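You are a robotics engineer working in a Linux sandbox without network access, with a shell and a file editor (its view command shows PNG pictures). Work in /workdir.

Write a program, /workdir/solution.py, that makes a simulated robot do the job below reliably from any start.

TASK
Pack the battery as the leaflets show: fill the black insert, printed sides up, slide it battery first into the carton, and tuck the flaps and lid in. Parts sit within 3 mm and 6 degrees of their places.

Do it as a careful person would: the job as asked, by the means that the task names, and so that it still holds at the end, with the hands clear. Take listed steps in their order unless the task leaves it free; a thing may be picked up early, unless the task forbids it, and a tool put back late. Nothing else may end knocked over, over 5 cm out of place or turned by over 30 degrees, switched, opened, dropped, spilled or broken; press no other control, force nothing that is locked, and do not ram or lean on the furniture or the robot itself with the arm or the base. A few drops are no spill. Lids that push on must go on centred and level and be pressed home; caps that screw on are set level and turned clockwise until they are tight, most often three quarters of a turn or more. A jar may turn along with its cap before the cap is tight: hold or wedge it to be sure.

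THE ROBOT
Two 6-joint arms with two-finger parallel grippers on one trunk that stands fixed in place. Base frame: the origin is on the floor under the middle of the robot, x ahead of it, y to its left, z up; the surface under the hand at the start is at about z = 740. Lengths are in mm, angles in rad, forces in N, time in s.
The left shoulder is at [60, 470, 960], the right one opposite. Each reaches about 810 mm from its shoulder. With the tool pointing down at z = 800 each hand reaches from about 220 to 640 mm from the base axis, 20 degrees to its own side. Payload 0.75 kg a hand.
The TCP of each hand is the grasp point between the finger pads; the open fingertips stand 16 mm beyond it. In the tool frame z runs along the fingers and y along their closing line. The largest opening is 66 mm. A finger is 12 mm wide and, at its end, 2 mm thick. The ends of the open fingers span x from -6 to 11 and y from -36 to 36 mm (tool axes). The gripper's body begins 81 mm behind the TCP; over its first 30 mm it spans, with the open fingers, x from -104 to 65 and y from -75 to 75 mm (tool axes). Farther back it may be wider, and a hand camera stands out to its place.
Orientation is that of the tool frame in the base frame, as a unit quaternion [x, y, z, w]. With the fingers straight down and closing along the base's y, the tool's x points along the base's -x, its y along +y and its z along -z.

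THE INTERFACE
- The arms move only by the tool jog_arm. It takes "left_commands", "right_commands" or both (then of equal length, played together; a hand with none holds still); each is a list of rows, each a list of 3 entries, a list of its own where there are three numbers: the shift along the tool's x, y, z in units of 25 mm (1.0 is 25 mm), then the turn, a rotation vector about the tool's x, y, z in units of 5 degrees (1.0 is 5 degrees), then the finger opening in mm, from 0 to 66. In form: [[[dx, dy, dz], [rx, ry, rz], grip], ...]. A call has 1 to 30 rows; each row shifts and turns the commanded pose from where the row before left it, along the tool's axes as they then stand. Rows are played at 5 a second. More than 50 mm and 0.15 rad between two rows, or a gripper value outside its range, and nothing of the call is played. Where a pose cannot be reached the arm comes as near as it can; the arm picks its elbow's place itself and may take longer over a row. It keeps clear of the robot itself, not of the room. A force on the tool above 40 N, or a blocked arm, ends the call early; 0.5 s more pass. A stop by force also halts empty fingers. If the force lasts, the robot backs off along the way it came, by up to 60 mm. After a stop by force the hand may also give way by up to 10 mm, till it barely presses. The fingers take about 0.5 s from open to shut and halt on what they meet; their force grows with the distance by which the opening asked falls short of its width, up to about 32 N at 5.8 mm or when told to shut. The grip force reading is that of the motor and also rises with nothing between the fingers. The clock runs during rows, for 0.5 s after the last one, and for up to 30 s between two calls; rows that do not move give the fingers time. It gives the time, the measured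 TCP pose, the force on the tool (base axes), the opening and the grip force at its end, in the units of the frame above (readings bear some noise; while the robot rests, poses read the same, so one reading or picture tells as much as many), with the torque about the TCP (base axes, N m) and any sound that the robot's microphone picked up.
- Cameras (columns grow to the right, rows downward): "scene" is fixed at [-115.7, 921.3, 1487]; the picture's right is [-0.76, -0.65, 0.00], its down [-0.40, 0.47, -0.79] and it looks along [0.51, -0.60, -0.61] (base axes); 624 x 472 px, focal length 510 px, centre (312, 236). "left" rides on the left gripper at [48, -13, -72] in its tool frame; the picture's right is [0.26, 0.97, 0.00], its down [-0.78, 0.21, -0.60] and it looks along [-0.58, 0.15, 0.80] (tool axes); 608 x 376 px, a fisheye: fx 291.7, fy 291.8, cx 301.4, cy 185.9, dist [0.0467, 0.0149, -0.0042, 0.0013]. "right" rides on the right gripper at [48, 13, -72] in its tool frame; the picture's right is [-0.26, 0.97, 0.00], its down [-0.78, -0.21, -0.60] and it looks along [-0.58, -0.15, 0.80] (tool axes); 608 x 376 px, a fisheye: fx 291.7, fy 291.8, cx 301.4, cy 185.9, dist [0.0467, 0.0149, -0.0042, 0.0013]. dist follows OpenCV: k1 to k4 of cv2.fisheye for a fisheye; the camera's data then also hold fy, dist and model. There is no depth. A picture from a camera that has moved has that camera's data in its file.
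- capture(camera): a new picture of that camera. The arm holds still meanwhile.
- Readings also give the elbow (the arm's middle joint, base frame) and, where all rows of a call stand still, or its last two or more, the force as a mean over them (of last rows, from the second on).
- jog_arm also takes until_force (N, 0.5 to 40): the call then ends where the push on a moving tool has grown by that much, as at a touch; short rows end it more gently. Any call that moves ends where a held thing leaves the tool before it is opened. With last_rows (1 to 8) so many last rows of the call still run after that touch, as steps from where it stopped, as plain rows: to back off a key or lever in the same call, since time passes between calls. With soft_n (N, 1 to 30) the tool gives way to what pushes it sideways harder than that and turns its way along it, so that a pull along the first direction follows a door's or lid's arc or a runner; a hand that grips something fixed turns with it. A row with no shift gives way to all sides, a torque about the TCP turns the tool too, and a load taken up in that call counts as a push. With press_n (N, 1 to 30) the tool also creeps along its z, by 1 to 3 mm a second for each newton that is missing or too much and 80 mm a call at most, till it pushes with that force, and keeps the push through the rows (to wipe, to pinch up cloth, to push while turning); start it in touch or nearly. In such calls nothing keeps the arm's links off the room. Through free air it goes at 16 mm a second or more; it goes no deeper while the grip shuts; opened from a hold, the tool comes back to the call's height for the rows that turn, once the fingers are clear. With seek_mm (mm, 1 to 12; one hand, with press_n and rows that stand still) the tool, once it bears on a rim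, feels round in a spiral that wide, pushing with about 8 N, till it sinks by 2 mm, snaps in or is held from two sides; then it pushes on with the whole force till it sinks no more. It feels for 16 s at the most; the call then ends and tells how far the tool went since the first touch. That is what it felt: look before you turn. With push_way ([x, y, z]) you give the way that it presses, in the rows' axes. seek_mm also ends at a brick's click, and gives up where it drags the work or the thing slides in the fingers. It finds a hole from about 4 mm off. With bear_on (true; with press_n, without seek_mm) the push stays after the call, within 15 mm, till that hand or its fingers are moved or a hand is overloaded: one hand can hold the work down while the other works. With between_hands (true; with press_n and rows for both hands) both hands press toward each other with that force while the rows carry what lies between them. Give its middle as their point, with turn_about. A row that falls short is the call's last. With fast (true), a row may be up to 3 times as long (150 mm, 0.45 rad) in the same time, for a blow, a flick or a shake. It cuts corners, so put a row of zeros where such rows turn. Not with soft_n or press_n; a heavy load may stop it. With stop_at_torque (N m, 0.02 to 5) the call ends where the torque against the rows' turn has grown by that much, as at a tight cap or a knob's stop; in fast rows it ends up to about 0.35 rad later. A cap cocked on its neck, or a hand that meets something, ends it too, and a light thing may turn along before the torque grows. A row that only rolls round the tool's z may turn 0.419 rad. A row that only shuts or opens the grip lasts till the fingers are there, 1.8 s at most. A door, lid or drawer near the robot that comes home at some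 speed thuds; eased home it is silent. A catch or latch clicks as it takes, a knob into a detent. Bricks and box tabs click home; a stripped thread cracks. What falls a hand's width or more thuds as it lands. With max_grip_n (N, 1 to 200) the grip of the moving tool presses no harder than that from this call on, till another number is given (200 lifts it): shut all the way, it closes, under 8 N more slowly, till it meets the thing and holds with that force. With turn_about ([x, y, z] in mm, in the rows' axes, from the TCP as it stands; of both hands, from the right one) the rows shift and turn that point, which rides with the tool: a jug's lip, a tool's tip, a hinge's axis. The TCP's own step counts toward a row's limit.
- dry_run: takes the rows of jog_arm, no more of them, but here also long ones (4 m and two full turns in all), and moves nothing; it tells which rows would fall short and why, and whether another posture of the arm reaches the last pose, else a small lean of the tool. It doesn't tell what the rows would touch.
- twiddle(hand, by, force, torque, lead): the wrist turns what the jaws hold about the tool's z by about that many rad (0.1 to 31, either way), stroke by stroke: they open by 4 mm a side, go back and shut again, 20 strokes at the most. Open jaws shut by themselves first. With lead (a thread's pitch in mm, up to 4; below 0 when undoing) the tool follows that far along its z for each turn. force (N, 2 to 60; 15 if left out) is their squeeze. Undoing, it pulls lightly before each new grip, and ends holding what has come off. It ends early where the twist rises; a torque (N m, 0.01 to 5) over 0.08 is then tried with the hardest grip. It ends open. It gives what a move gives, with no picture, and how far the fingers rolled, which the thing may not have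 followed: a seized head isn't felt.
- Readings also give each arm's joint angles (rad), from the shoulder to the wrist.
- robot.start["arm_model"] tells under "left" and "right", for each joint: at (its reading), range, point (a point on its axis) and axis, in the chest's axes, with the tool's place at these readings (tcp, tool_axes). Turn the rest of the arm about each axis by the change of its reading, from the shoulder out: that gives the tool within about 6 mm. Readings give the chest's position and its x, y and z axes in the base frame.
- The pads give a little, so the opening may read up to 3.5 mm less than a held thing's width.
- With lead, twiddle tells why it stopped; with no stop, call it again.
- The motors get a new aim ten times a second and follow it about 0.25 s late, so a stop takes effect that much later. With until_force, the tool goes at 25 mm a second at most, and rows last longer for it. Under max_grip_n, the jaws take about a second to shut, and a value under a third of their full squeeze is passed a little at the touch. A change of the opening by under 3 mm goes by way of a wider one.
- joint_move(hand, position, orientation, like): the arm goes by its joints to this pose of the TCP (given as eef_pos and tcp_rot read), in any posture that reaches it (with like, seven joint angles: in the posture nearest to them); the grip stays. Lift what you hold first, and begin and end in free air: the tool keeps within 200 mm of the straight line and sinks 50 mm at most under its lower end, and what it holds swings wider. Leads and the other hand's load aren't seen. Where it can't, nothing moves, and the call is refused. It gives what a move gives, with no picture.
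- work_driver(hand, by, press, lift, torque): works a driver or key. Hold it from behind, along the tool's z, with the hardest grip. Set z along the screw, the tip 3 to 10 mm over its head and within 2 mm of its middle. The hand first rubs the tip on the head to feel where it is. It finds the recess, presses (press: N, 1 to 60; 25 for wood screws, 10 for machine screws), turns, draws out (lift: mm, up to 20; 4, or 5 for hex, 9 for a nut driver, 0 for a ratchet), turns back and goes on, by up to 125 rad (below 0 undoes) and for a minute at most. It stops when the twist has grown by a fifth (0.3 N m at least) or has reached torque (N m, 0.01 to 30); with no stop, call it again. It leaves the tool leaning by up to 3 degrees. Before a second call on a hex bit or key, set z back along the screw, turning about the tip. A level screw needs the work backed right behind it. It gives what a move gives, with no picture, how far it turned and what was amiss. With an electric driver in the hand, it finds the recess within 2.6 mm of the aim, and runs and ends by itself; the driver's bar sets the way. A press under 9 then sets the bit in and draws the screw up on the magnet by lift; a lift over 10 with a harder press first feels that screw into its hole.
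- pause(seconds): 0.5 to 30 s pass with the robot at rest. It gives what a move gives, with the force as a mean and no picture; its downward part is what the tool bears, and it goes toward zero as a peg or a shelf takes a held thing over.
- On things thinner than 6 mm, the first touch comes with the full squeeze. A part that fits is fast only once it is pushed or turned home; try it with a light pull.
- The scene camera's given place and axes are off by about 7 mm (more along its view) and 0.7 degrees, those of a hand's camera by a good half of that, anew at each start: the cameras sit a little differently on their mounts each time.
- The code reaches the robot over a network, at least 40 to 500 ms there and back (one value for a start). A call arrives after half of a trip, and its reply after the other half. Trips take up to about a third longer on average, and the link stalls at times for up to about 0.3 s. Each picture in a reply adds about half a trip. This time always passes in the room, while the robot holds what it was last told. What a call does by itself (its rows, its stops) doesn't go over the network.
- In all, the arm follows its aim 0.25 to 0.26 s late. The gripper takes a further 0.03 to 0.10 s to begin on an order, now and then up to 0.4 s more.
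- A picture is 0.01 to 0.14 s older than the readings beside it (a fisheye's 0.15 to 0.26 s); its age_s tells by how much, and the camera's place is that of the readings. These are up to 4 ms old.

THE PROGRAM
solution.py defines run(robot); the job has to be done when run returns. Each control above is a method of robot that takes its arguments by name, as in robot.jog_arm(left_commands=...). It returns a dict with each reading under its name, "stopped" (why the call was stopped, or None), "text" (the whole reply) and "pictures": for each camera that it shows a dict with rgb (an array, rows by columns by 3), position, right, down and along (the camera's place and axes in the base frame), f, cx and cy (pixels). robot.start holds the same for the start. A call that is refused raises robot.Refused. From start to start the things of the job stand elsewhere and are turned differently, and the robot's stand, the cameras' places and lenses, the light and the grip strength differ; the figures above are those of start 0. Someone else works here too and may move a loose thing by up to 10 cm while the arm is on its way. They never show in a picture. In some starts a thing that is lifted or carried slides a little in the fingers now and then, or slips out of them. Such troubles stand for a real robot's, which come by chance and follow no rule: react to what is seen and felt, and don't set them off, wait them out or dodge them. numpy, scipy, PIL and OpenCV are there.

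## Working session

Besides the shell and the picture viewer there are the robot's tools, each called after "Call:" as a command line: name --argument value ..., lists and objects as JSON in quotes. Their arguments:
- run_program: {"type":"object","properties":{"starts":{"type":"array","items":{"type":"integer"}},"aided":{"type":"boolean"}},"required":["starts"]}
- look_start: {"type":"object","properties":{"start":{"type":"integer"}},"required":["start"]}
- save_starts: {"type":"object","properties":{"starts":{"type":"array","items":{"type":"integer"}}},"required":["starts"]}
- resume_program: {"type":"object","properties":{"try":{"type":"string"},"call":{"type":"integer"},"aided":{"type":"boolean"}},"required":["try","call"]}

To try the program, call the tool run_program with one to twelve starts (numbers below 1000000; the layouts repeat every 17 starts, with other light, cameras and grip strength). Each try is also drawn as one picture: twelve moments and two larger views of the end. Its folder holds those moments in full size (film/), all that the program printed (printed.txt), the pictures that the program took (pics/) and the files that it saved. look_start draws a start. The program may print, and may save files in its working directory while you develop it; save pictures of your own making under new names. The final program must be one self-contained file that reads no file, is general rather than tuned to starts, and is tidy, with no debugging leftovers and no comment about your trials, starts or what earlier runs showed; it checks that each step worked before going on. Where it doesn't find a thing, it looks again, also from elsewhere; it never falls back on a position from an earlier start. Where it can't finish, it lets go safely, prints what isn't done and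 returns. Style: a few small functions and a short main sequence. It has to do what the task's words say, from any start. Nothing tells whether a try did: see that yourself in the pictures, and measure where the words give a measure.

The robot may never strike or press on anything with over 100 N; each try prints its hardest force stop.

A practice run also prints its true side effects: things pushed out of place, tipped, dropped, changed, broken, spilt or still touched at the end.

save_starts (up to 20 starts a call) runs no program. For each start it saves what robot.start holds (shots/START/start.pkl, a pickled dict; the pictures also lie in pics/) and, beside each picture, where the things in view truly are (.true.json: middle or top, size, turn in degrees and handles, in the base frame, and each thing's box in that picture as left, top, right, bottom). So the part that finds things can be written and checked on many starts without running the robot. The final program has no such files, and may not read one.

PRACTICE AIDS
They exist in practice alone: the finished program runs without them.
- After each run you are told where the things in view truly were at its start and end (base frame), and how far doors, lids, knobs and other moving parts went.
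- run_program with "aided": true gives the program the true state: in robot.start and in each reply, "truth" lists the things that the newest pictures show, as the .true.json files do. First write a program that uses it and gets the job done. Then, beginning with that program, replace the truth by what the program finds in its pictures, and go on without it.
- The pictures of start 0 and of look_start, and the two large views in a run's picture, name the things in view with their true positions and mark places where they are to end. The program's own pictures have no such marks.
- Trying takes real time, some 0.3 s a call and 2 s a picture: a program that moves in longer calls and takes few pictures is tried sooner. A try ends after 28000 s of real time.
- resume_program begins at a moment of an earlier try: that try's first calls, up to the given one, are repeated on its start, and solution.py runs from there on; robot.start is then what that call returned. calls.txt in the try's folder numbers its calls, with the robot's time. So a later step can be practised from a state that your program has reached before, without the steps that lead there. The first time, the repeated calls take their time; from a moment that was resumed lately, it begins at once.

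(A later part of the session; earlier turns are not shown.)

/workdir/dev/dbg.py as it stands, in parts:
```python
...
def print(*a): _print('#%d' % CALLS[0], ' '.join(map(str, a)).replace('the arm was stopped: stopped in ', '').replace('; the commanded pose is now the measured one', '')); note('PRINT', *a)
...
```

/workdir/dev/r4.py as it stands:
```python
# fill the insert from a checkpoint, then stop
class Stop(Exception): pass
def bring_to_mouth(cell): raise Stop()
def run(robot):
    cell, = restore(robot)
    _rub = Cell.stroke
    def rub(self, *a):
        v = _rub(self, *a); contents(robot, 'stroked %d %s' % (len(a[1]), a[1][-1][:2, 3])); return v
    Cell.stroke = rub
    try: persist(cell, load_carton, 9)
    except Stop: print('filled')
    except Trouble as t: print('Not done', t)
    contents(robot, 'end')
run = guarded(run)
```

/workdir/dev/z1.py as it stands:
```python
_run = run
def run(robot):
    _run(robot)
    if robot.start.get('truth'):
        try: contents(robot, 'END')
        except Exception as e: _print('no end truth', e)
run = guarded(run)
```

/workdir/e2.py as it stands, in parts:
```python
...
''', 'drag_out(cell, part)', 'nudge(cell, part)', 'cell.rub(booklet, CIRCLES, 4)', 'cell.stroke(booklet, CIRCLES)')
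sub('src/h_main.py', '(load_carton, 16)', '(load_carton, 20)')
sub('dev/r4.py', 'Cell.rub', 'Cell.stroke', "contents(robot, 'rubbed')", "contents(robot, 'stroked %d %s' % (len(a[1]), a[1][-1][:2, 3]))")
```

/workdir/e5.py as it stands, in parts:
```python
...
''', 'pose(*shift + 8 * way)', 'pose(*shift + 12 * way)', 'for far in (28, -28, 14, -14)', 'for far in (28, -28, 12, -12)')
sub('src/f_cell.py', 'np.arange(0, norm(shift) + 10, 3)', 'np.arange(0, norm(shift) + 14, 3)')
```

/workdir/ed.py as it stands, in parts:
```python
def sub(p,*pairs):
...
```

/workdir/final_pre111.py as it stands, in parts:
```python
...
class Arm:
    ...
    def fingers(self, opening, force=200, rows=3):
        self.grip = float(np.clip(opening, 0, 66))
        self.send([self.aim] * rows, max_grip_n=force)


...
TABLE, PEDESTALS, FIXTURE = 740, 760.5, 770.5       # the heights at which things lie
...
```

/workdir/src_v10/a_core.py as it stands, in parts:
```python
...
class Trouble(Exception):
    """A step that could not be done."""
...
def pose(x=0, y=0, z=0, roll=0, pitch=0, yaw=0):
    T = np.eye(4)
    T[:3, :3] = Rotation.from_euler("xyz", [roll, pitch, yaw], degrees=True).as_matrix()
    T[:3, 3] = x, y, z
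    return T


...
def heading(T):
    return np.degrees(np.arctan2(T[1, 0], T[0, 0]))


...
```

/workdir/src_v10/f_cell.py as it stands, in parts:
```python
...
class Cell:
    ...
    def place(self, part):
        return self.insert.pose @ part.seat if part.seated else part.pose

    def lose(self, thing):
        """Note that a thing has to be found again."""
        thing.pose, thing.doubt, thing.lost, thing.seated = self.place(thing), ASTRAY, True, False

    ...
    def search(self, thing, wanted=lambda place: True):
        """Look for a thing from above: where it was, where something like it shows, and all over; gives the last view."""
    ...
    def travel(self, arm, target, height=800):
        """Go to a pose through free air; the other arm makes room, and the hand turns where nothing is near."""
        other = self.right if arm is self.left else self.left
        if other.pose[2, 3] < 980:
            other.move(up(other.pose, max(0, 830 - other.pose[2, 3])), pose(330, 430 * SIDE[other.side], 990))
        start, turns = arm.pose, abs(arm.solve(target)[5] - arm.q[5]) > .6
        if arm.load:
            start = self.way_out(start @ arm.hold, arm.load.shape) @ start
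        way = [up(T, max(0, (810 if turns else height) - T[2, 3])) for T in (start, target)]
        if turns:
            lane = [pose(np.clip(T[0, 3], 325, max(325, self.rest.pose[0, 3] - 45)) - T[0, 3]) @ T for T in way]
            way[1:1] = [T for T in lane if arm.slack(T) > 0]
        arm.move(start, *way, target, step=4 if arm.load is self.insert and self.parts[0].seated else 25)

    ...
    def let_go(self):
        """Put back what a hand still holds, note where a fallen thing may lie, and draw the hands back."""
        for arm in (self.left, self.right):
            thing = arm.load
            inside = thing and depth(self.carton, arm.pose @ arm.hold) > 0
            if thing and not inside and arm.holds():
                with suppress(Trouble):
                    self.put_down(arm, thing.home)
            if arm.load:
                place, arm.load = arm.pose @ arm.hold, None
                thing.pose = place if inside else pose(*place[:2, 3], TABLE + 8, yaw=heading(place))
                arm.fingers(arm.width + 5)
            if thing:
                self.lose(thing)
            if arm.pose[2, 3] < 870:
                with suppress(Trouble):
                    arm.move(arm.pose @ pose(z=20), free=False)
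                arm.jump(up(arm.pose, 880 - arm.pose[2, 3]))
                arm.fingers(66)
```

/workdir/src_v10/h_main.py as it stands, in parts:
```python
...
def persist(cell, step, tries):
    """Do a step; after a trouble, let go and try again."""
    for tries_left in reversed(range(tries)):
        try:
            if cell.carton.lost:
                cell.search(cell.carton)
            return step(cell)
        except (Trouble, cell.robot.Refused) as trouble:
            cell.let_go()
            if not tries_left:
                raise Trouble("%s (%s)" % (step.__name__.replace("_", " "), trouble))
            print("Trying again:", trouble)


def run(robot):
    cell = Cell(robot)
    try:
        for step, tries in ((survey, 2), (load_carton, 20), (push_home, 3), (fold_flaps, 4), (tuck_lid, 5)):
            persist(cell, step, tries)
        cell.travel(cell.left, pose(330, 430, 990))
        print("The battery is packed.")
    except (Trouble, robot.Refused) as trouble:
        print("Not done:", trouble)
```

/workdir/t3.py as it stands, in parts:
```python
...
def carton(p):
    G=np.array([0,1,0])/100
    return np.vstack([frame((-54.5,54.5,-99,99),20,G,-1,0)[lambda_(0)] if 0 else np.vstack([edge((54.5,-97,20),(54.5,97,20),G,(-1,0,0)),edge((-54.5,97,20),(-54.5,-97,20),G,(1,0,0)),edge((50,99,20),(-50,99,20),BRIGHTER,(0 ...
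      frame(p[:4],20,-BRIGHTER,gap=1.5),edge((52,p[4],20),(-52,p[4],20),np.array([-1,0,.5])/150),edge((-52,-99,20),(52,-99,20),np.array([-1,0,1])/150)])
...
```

```bash
cd /workdir && cat z1.py; echo -----; cat r4.py; echo -----; cat multi.py; echo -----; cat build.py; echo ----; cat dev.py 2>/dev/null | head -120; ls
```

```text
-----
-----
# multi.py main.py run:checkpoint ... -> solution.py that picks the checkpoint by the robot's time
import sys,glob,pickle
s=''.join(open(f).read() for f in sorted(glob.glob('src/*.py')))+open('dev/dbg.py').read();R={}
for a in sys.argv[2:]:
    run,name=a.split(':');run=run.replace('_','_start')
    c=[r for t,r in pickle.load(open('runs/%s/log.pkl'%run,'rb')) if t=='check' and r['name']==name][-1]
    t={int(l.split()[0]):float(l.split()[1]) for l in open('runs/%s/calls.txt'%run) if l[0].isdigit()}[c['call']]
    R[t]=(c['call'],c['blob']);print(run,c['call'],t)
s+='RESUMES = %r\n_restore = restore\ndef restore(robot):\n    global RESUME\n    RESUME = RESUMES[min(RESUMES, key=lambda t: abs(t - robot.start["time"]))]\n    return _restore(robot)\n'%R
s+=open('dev/'+sys.argv[1]).read()
open('solution.py','w').write(s.rstrip()+'\n');compile(s,'solution.py','exec')
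-----
# build.py main.py [run checkpoint]  -> solution.py with hooks;  build.py final -> clean program
import sys,glob,pickle
s=''.join(open(f).read() for f in sorted(glob.glob('src/*.py')))
if sys.argv[1]!='final':
    s+=open('dev/dbg.py').read()
    if len(sys.argv)>2:
        c=[r for t,r in pickle.load(open('runs/%s/log.pkl'%sys.argv[2],'rb')) if t=='check' and r['name']==sys.argv[3]][-1]
        s+='RESUME = (%d, "%s")\n'%(c['call'],c['blob']);print('resume at call',c['call'])
    s+=open('dev/'+sys.argv[1]).read()
open('solution.py','w').write(s.rstrip()+'\n');compile(s,'solution.py','exec')
----
ang.py
bench.py
build.py
dev
drops.py
dry.py
e1.py
e2.py
e3.py
e4.py
e5.py
ed.py
expo.py
fake.py
fin.py
final_063.py
final_087.py
final_097.py
final_pre111.py
fit_fing.py
fit_fing2.py
fit_ins.py
fit_ins0.py
fit_sag.py
fl.py
gr.py
hp.py
hp2.py
hp3.py
ip.py
jq.py
kinerr.py
lid.py
mf.py
mk6.sh
mkl.py
mont.py
multi.py
noise.py
notes.py
off.py
pics
rb.py
rect0.py
runs
sf.py
shots
show.py
showfit.py
sj.py
solution.py
src
src_v1
src_v10
src_v2
src_v3
src_v4
src_v5
src_v6
src_v7
src_v8
src_v9
st.py
start0
summ.py
t1.py
t10.py
t11.py
t12.py
t13.py
t14.py
t15.py
t16.py
t17.py
t18.py
t19.py
t2.py
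t20.py
t21.py
t22.py
t23.py
t24.py
t25.py
t26.py
t27.py
t28.py
t29.py
t3.py
t30.py
t31.py
t32.py
t4.py
t40.py
t41.py
t42.py
t43.py
t44.py
t45.py
t46.py
t47.py
t48.py
t49.py
t5.py
t50.py
t51.py
t52.py
t53.py
t54.py
t55.py
t56.py
t57.py
t58.py
t59.py
t6.py
t60.py
t61.py
t62.py
t63.py
t64.py
t65.py
t66.py
t67.py
t68.py
t7.py
t70.py
t71.py
t72.py
t73.py
t74.py
t75.py
t8.py
t80.py
t9.py
tools.py
tr.py
trh.py
v
ver.pycat: z1.py: No such file or directory
cat: r4.py: No such file or directory
```

```bash
cd /workdir && cat dev/z1.py; echo -----; cat dev/r4.py; echo -----; cat dev/z2.py; echo ----; cat dev/dbg.py; echo ---; cat ver.py
```

```text
_run = run
def run(robot):
    _run(robot)
    if robot.start.get('truth'):
        try: contents(robot, 'END')
        except Exception as e: _print('no end truth', e)
run = guarded(run)
-----
# fill the insert from a checkpoint, then stop
class Stop(Exception): pass
def bring_to_mouth(cell): raise Stop()
def run(robot):
    cell, = restore(robot)
    _rub = Cell.stroke
    def rub(self, *a):
        v = _rub(self, *a); contents(robot, 'stroked %d %s' % (len(a[1]), a[1][-1][:2, 3])); return v
    Cell.stroke = rub
    try: persist(cell, load_carton, 9)
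    except Stop: print('filled')
    except Trouble as t: print('Not done', t)
    contents(robot, 'end')
run = guarded(run)
-----
# deliberate drops, to practise recovery
RNG = [None]; ARMED = [None]; DONE = set(); CHANCE = .6
_travel = Cell.travel
def _tr(self, arm, target, *a):
    if arm.load is not None:
        key = (id(arm.load), self.parts[-1].seated)
        if key not in DONE:
            DONE.add(key)
            if RNG[0].random() < CHANCE: ARMED[0] = arm
    try: _travel(self, arm, target, *a)
    finally: ARMED[0] = None
Cell.travel = _tr
_follow2 = Arm.follow
def _f2(self, path, *a, **k):
    if ARMED[0] is not self: return _follow2(self, path, *a, **k)
    ARMED[0] = None; n = max(1, int(len(path) * RNG[0].uniform(.1, .95)))
    _follow2(self, path[:n], *a, **k)
    grip = self.grip; self.grip = min(66, self.width + 6); self.send([self.aim] * 3); self.grip = grip; self.send([self.aim] * 4)
    raise Trouble('DROP %s at %s' % (self.load.shape.name, self.pose[:3, 3].round()))
Arm.follow = _f2
_persist2 = persist
def persist(cell, step, tries): return _persist2(cell, step, tries + 8 * (step is load_carton))
_run = run
def run(robot):
    RNG[0] = np.random.default_rng(int(abs(np.sum(robot.start['left_eef_pos'])) * 1000 + abs(robot.start['left_wrist_force'][0]) * 10))
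    _run(robot)
run = guarded(run)
----


# ================= development hooks
import pickle as _pickle, time as _time
np.set_printoptions(precision=2, suppress=True, linewidth=200)
LOG = []
def log(tag, **k): LOG.append((tag, k))
def dump(): _pickle.dump(LOG, open('log.pkl', 'wb'))
_follow = Arm.follow
def _f(self, path, *a, **k):
    q0 = self.q; trim = self.trim.copy()
    try: _follow(self, path, *a, **k)
    finally: log('follow', side=self.side, q0=q0, path=np.array(path)[-3:], n=len(path), aim=self.aim, q=self.q, trim=trim, free=(a[0] if a else k.get('free', True)), load=self.load is not None, call=CALLS[0])
Arm.follow = _f
CALLS = [0]; TRUTH = {}; LAST = {}
class Spy:
    def __init__(s, robot):
        s.r = robot; s.start = robot.start; s.Refused = robot.Refused; s.take(robot.start)
    def take(s, r):
        seen = {}
        for t in r.get('truth') or []: seen.setdefault(t['name'], []).append(t)
        TRUTH.update(seen); LAST['r'] = r
    def __getattr__(s, name):
        def call(**k):
            CALLS[0] += 1
            r = getattr(s.r, name)(**k); s.take(r)
            if name != 'capture':
                extra = [l for l in r['text'].split('\n') if 'reach' in l or not any(l.startswith(w) for w in ('time', 'left', 'right', 'chest', 'stop'))]
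                if extra or r['stopped']: note(name, (r['stopped'] or '')[:75], extra)
                log('call', name=name, call=CALLS[0], text=r['text'])
            return r
        return call
def snap(arm, tag=''):
    r = arm.robot.capture(camera=arm.side)
    log('pic', what=tag, side=arm.side, picture=r['pictures'][arm.side], q=arm.q, width=arm.width, truth=r.get('truth'), call=CALLS[0], offsets=arm.offsets)


import base64 as _b64, zlib as _zl, io as _io
RESUME = None
class _P(_pickle.Pickler):
    def persistent_id(s, o):
        if isinstance(o, Spy): return 'robot'
        if isinstance(o, Shape): return 'S' + o.name
        for n in ('LEVEL', 'ASTRAY', 'TIPPED'):
            if o is globals()[n]: return 'C' + n
        if isinstance(o, type) and o.__name__ in ('Cell', 'Arm', 'Thing', 'Belief', 'Job'): return 'C' + o.__name__
def checkpoint(tag, *state):
    f = _io.BytesIO(); _P(f).dump(state); log('check', name=tag, call=CALLS[0], blob=_b64.b64encode(_zl.compress(f.getvalue())).decode()); print('checkpoint', tag, CALLS[0])
def restore(robot):
    class U(_pickle.Unpickler):
        def persistent_load(s, i):
            return robot if i == 'robot' else globals()[i[1:]] if i[0] == 'C' else [v for v in globals().values() if isinstance(v, Shape) and v.name == i[1:]][0]
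    CALLS[0] = RESUME[0]
    return U(_io.BytesIO(_zl.decompress(_b64.b64decode(RESUME[1])))).load()
def guarded(f):
    def run(robot):
        try: f(Spy(robot))
        finally: dump()
    return run
_look = Cell.look
def _l(self, arm, *a, **k):
    v = _look(self, arm, *a, **k)
    log('pic', what=TAG[0], side=arm.side, picture=v.lens, q=arm.q, width=arm.width, truth=LAST['r'].get('truth'), call=CALLS[0], offsets=arm.offsets, camera=arm.camera, hand=arm.pose)
    return v
Cell.look = _l; TAG = ['']
def angles():
    T = LAST['r'].get('truth') or []
    f = lambda n: ' '.join('%.0f' % t['now'] for t in sorted([t for t in T if t['name'] == n], key=lambda t: t['pivot'][0]))
    return 'flaps %s lid %s tongue %s' % (f('dust flap'), f('carton lid'), f('tuck tongue'))

NAMES = {'insert': 'pocket insert', 'parts rest': 'parts rest', 'strip pack': 'adhesive strip pack', 'booklet': 'warranty booklet', 'battery': 'replacement battery', 'carton': 'open battery carton'}
NOTES = []
def note(*a):
    s = ' '.join(str(v) for v in a); log('note', text=s, call=CALLS[0])
    if VERBOSE: print('#%d' % CALLS[0], s)
VERBOSE = False
def eul(T): return np.r_[T[:3, 3], Rotation.from_matrix(T[:3, :3]).as_euler('xyz', degrees=True)]
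_align = View.align
def _a(self, T, edges, *a):
    r = _align(self, T, edges, *a); LAST['T'] = T @ motion(r[1])
    *_, way, shows = self.feel_edges(LAST['T'], edges, 2); LAST['fit'] = (r[1], r[0], (shows & (abs(way) < 1.3)).sum(), shows.sum()); return r
View.align = _a
_track = Cell.track
def _t(self, view, thing, *a, **k):
    ok = _track(self, view, thing, *a, **k); f = LAST['fit']
    if f[3] > 20: note('track', view.arm.side[0], thing.shape.name, ok, '%.2f %d/%d' % f[1:], f[0])
    log('fit', call=CALLS[0], shape=thing.shape.name, T=LAST['T'], ok=ok)
    return ok
Cell.track = _t
_hold = Cell.check_hold
def _h(self, arm, *a):
    try: return _hold(self, arm, *a)
    finally:
        f = LAST['fit']; log('fit', call=CALLS[0], shape=arm.load.shape.name, T=LAST['T'], ok=True)
        note('hold', arm.load.shape.name, 'w %.1f' % arm.width, '%.2f %d/%d' % f[1:], f[0], 'hand', eul(inv(arm.hold)))
Cell.check_hold = _h
_grasp = Cell.grasp
def _gr(self, thing, *a):
    TAG[0] = thing.shape.name[:3]; arm = _grasp(self, thing, *a)
    note('GRASP', arm.side, thing.shape.name, 'level' if thing.doubt is LEVEL else 'astray', eul(thing.pose), 'grip', eul(thing.grips_tried[-1]), 'got', eul(inv(arm.hold))[:3]); return arm
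Cell.grasp = _gr
_adopt = Cell.adopt
def _ad(self, view, thing, place):
    was = thing.doubt; r = _adopt(self, view, thing, place)
    if thing.lost or was is ASTRAY: note('ADOPT', thing.shape.name, r, eul(place), '->', eul(thing.pose), 'level' if thing.doubt is LEVEL else 'astray')
    return r
Cell.adopt = _ad
_letgo = Cell.let_go
def _lg(self):
    _letgo(self); N['trouble'] = N.get('trouble', 0) + 1; checkpoint_quiet('trouble%d' % N['trouble'], self)
Cell.let_go = _lg; N = {}
_fill = fill
def fill(cell, part): checkpoint_quiet('fill%d' % cell.parts.index(part), cell); _fill(cell, part)
_start = bring_to_mouth
def bring_to_mouth(cell): checkpoint_quiet('start_insert', cell); return _start(cell)
_tail = take_tail
def take_tail(cell): checkpoint_quiet('take_tail', cell); return _tail(cell)
_settle = Arm.settle
def _s(self, target, *a, **k):
    n = CALLS[0]; _settle(self, target, *a, **k); note('settle', CALLS[0] - n, (self.pose - target)[:3, 3], between(target, self.pose)[3:])
Arm.settle = _s
_fingers = Arm.fingers
def _g(self, *a, **k):
    p = self.pose; _fingers(self, *a, **k); note('fingers', a, 'w %.1f' % self.width, (self.pose - p)[:3, 3], 'F', LAST['r'].get(self.side + '_grasp_force'))
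Arm.fingers = _g
_persist = persist
def persist(cell, step, tries):
    TAG[0] = step.__name__[:5]; checkpoint_quiet(step.__name__, cell)
    return _persist(cell, step, tries)
def checkpoint_quiet(tag, *state):
    f = _io.BytesIO(); _P(f).dump(state); log('check', name=tag, call=CALLS[0], blob=_b64.b64encode(_zl.compress(f.getvalue())).decode())
_misfit = lies_in_pocket
def lies_in_pocket(cell, view, part):
    r = _misfit(cell, view, part); note('misfit', part.shape.name, r, LAST['fit'][0], '%.2f %d/%d' % LAST['fit'][1:]); log('fit', call=CALLS[0], shape=part.shape.name, T=LAST['T'], ok=r); return r
_band = white_band
def white_band(cell):
    r = _band(cell); note('band', r); return r
_slide = slide_in
def slide_in(cell, arm, depth):
    n = CALLS[0]; r = _slide(cell, arm, depth); note('slide', depth, CALLS[0] - n, eul(inv(entry(cell.carton, depth, 2.4)) @ arm.pose @ arm.hold)); return r
_print = print
def print(*a): _print('#%d' % CALLS[0], ' '.join(map(str, a)).replace('the arm was stopped: stopped in ', '').replace('; the commanded pose is now the measured one', '')); note('PRINT', *a)
def truth(robot, tag=''):
    T = robot.capture(camera='scene')['truth'] + robot.capture(camera='left')['truth']
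    d = {t['name']: t for t in T}
    _print(tag, *['%s %s y%s t%s z%s' % (n.split()[-1], d[n]['centre'], d[n]['yaw'], d[n]['tilt'], d[n]['foot_top_z']) for n in ('pocket insert', 'open battery carton') if n in d])
def contents(robot, tag=''):
    T = robot.capture(camera='scene')['truth'] + robot.capture(camera='left')['truth']
    T = list({(t['name'], tuple(t['centre'])): t for t in T if t['name'] in ('pocket insert', 'adhesive strip pack', 'warranty booklet', 'replacement battery')}.values())
    i = [t for t in T if t['name'] == 'pocket insert'][0]; P = inv(pose(*i['centre'][:2], i['centre'][2] - 7, yaw=i['yaw']))
    _print(tag, 'insert', i['centre'], i['yaw'], i['tilt'], *['| %s %s y%d t%d' % (t['name'].split()[1][:4], apply(P, t['centre']).round(), t['yaw'] - i['yaw'], t['tilt']) for t in T if t is not i])
---
# ver.py run [first count] -> v/a.png : full insert, flaps, lid of each try
import sys,glob,cv2,numpy as np
runs=sorted(glob.glob('runs/%s_start*'%sys.argv[1]),key=lambda r:int(r.split('start')[1]))
if len(sys.argv)>2: runs=runs[int(sys.argv[2]):][:int(sys.argv[3])]
rows=[]
for r in runs:
    P=sorted(glob.glob(r+'/pics/*.png'),key=lambda p:int(p.split('/')[-1].split('_')[0]))
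    row=[]
    for i,box in ((-15,(100,0,520,260)),(-12,(100,0,520,260)),(-3,(150,40,470,238)),(-1,(150,40,470,238))):
        im=cv2.imread(P[i]);x0,y0,x1,y1=box
        im=cv2.resize(im[y0:y1,x0:x1],(350,217),interpolation=cv2.INTER_CUBIC)
        cv2.putText(im,r.split('start')[1]+' '+P[i].split('/')[-1][:-4],(4,14),0,.45,(0,255,255),1);row.append(im)
    rows.append(np.hstack(row))
cv2.imwrite('v/a.png',np.vstack(rows))
```

```bash
cd /workdir && cp -r src src_v11 && cat > /tmp/p.py <<'EOF'
from ed import sub
sub('src/f_cell.py', '''            if arm.load:
                place, arm.load = arm.pose @ arm.hold, None
                thing.pose = place if inside else pose(*place[:2, 3], TABLE + 8, yaw=heading(place))
                arm.fingers(arm.width + 5)
            if thing:
                self.lose(thing)
''', '''            if thing:
                self.lose(thing)
            if arm.load:
                place, arm.load = arm.pose @ arm.hold, None
                thing.pose = place if inside else pose(*place[:2, 3], TABLE + 8, yaw=heading(place))
                arm.fingers(arm.width + 5)
''')
sub('src/h_main.py', '''    for tries_left in reversed(range(tries)):
        try:
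            if cell.carton.lost:
                cell.search(cell.carton)
            return step(cell)
        except (Trouble, cell.robot.Refused) as trouble:
            cell.let_go()
            if not tries_left:
                raise Trouble("%s (%s)" % (step.__name__.replace("_", " "), trouble))
            print("Trying again:", trouble)
''', '''    reason = None
    for _ in range(tries):
        try:
            if reason:
                print("Trying again:", reason)
                cell.let_go()
            if cell.carton.lost:
                cell.search(cell.carton)
            return step(cell)
        except (Trouble, cell.robot.Refused) as trouble:
            reason = trouble
    raise Trouble("%s (%s)" % (step.__name__.replace("_", " "), reason))
''')
sub('src/h_main.py', '''        print("Not done:", trouble)''', '''        with suppress(Trouble, robot.Refused):
            cell.let_go()
        print("Not done:", trouble)''')
EOF
PYTHONPATH=. python3 /tmp/p.py && cat src/h_main.py && tail -22 src/f_cell.py && grep -n "class Trouble" -A4 src/a_core.py && python3 notes.py 112_start3038 | tail -12; sed -n 160,170p runs/112_start3038/calls.txt | cut -c1-200
```

```text
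# ---------------------------------------------------------------- the job

def persist(cell, step, tries):
    """Do a step; after a trouble, let go and try again."""
    reason = None
    for _ in range(tries):
        try:
            if reason:
                print("Trying again:", reason)
                cell.let_go()
            if cell.carton.lost:
                cell.search(cell.carton)
            return step(cell)
        except (Trouble, cell.robot.Refused) as trouble:
            reason = trouble
    raise Trouble("%s (%s)" % (step.__name__.replace("_", " "), reason))


def run(robot):
    cell = Cell(robot)
    try:
        for step, tries in ((survey, 2), (load_carton, 20), (push_home, 3), (fold_flaps, 4), (tuck_lid, 5)):
            persist(cell, step, tries)
        cell.travel(cell.left, pose(330, 430, 990))
        print("The battery is packed.")
    except (Trouble, robot.Refused) as trouble:
        with suppress(Trouble, robot.Refused):
            cell.let_go()
        print("Not done:", trouble)
        arm.fingers(66)
        return self.look(arm)

    def let_go(self):
        """Put back what a hand still holds, note where a fallen thing may lie, and draw the hands back."""
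        for arm in (self.left, self.right):
            thing = arm.load
            inside = thing and depth(self.carton, arm.pose @ arm.hold) > 0
            if thing and not inside and arm.holds():
                with suppress(Trouble):
                    self.put_down(arm, thing.home)
            if thing:
                self.lose(thing)
            if arm.load:
                place, arm.load = arm.pose @ arm.hold, None
                thing.pose = place if inside else pose(*place[:2, 3], TABLE + 8, yaw=heading(place))
                arm.fingers(arm.width + 5)
            if arm.pose[2, 3] < 870:
                with suppress(Trouble):
                    arm.move(arm.pose @ pose(z=20), free=False)
                arm.jump(up(arm.pose, 880 - arm.pose[2, 3]))
                arm.fingers(66)
18:class Trouble(Exception):
19-    """A step that could not be done."""
20-
21-
22-# ---------------------------------------------------------------- poses
#148 misfit booklet True [-0.67 0.33 -0.61 0.39 0. 0.04] 1.00 137/137
#151 track l parts rest True 1.00 110/110 [-1.92 -0.75 -1.67 -0.28 -0.17 -0.14]
#151 track l battery True 0.92 193/208 [ 0.78 -0.39 1.11 0.02 0.09 0.1 ]
#153 track l parts rest True 0.91 86/88 [ 0.76 -0.12 -0.04 -0.02 0.02 -0.19]
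#153 track l battery True 0.92 192/208 [ 0.3 -0.36 0.58 -0.02 0.09 0.12]
#154 fingers (51,) w 51.3 [-0.3 -0.79 -0.15] F 0.1
#161 settle 6 [-0.06 -0.15 0.25] [ 0.27 0.15 -0.15]
#163 fingers (31, 15) w 36.1 [ 0.58 -0.35 0.5 ] F 13.4
#163 GRASP left battery level [524.92 229.51 760.76 0.01 -0.06 -91.6 ] grip [ 0. 0. -0.67 0. 10. 0. ] got [ 0.49 -0. -0.81]
#165 hold battery w 30.2 0.92 192/208 [ 0.3 -0.36 0.58 -0.02 0.09 0.12] hand [ 0.49 -0. -0.81 -0.22 10.17 -0.08]
#166 jog_arm stopped in row 1 (left hand): the held thing left the tool; the commanded p []
#166 PRINT Not done: the arm was stopped: stopped in row 1 (left hand): the held thing left the tool; the commanded pose is now the measured one
160 310.6 s jog_arm
161 311.6 s jog_arm
162 313.9 s jog_arm
163 316.3 s jog_arm
164 318.1 s jog_arm
165 318.4 s capture
166 319.6 s jog_arm
167 319.9 s capture
168 320.5 s capture
```

```bash
cd /workdir && python3 build.py final && cp solution.py final_pre113.py && python3 build.py z1.py
```

```text
(no output)
```

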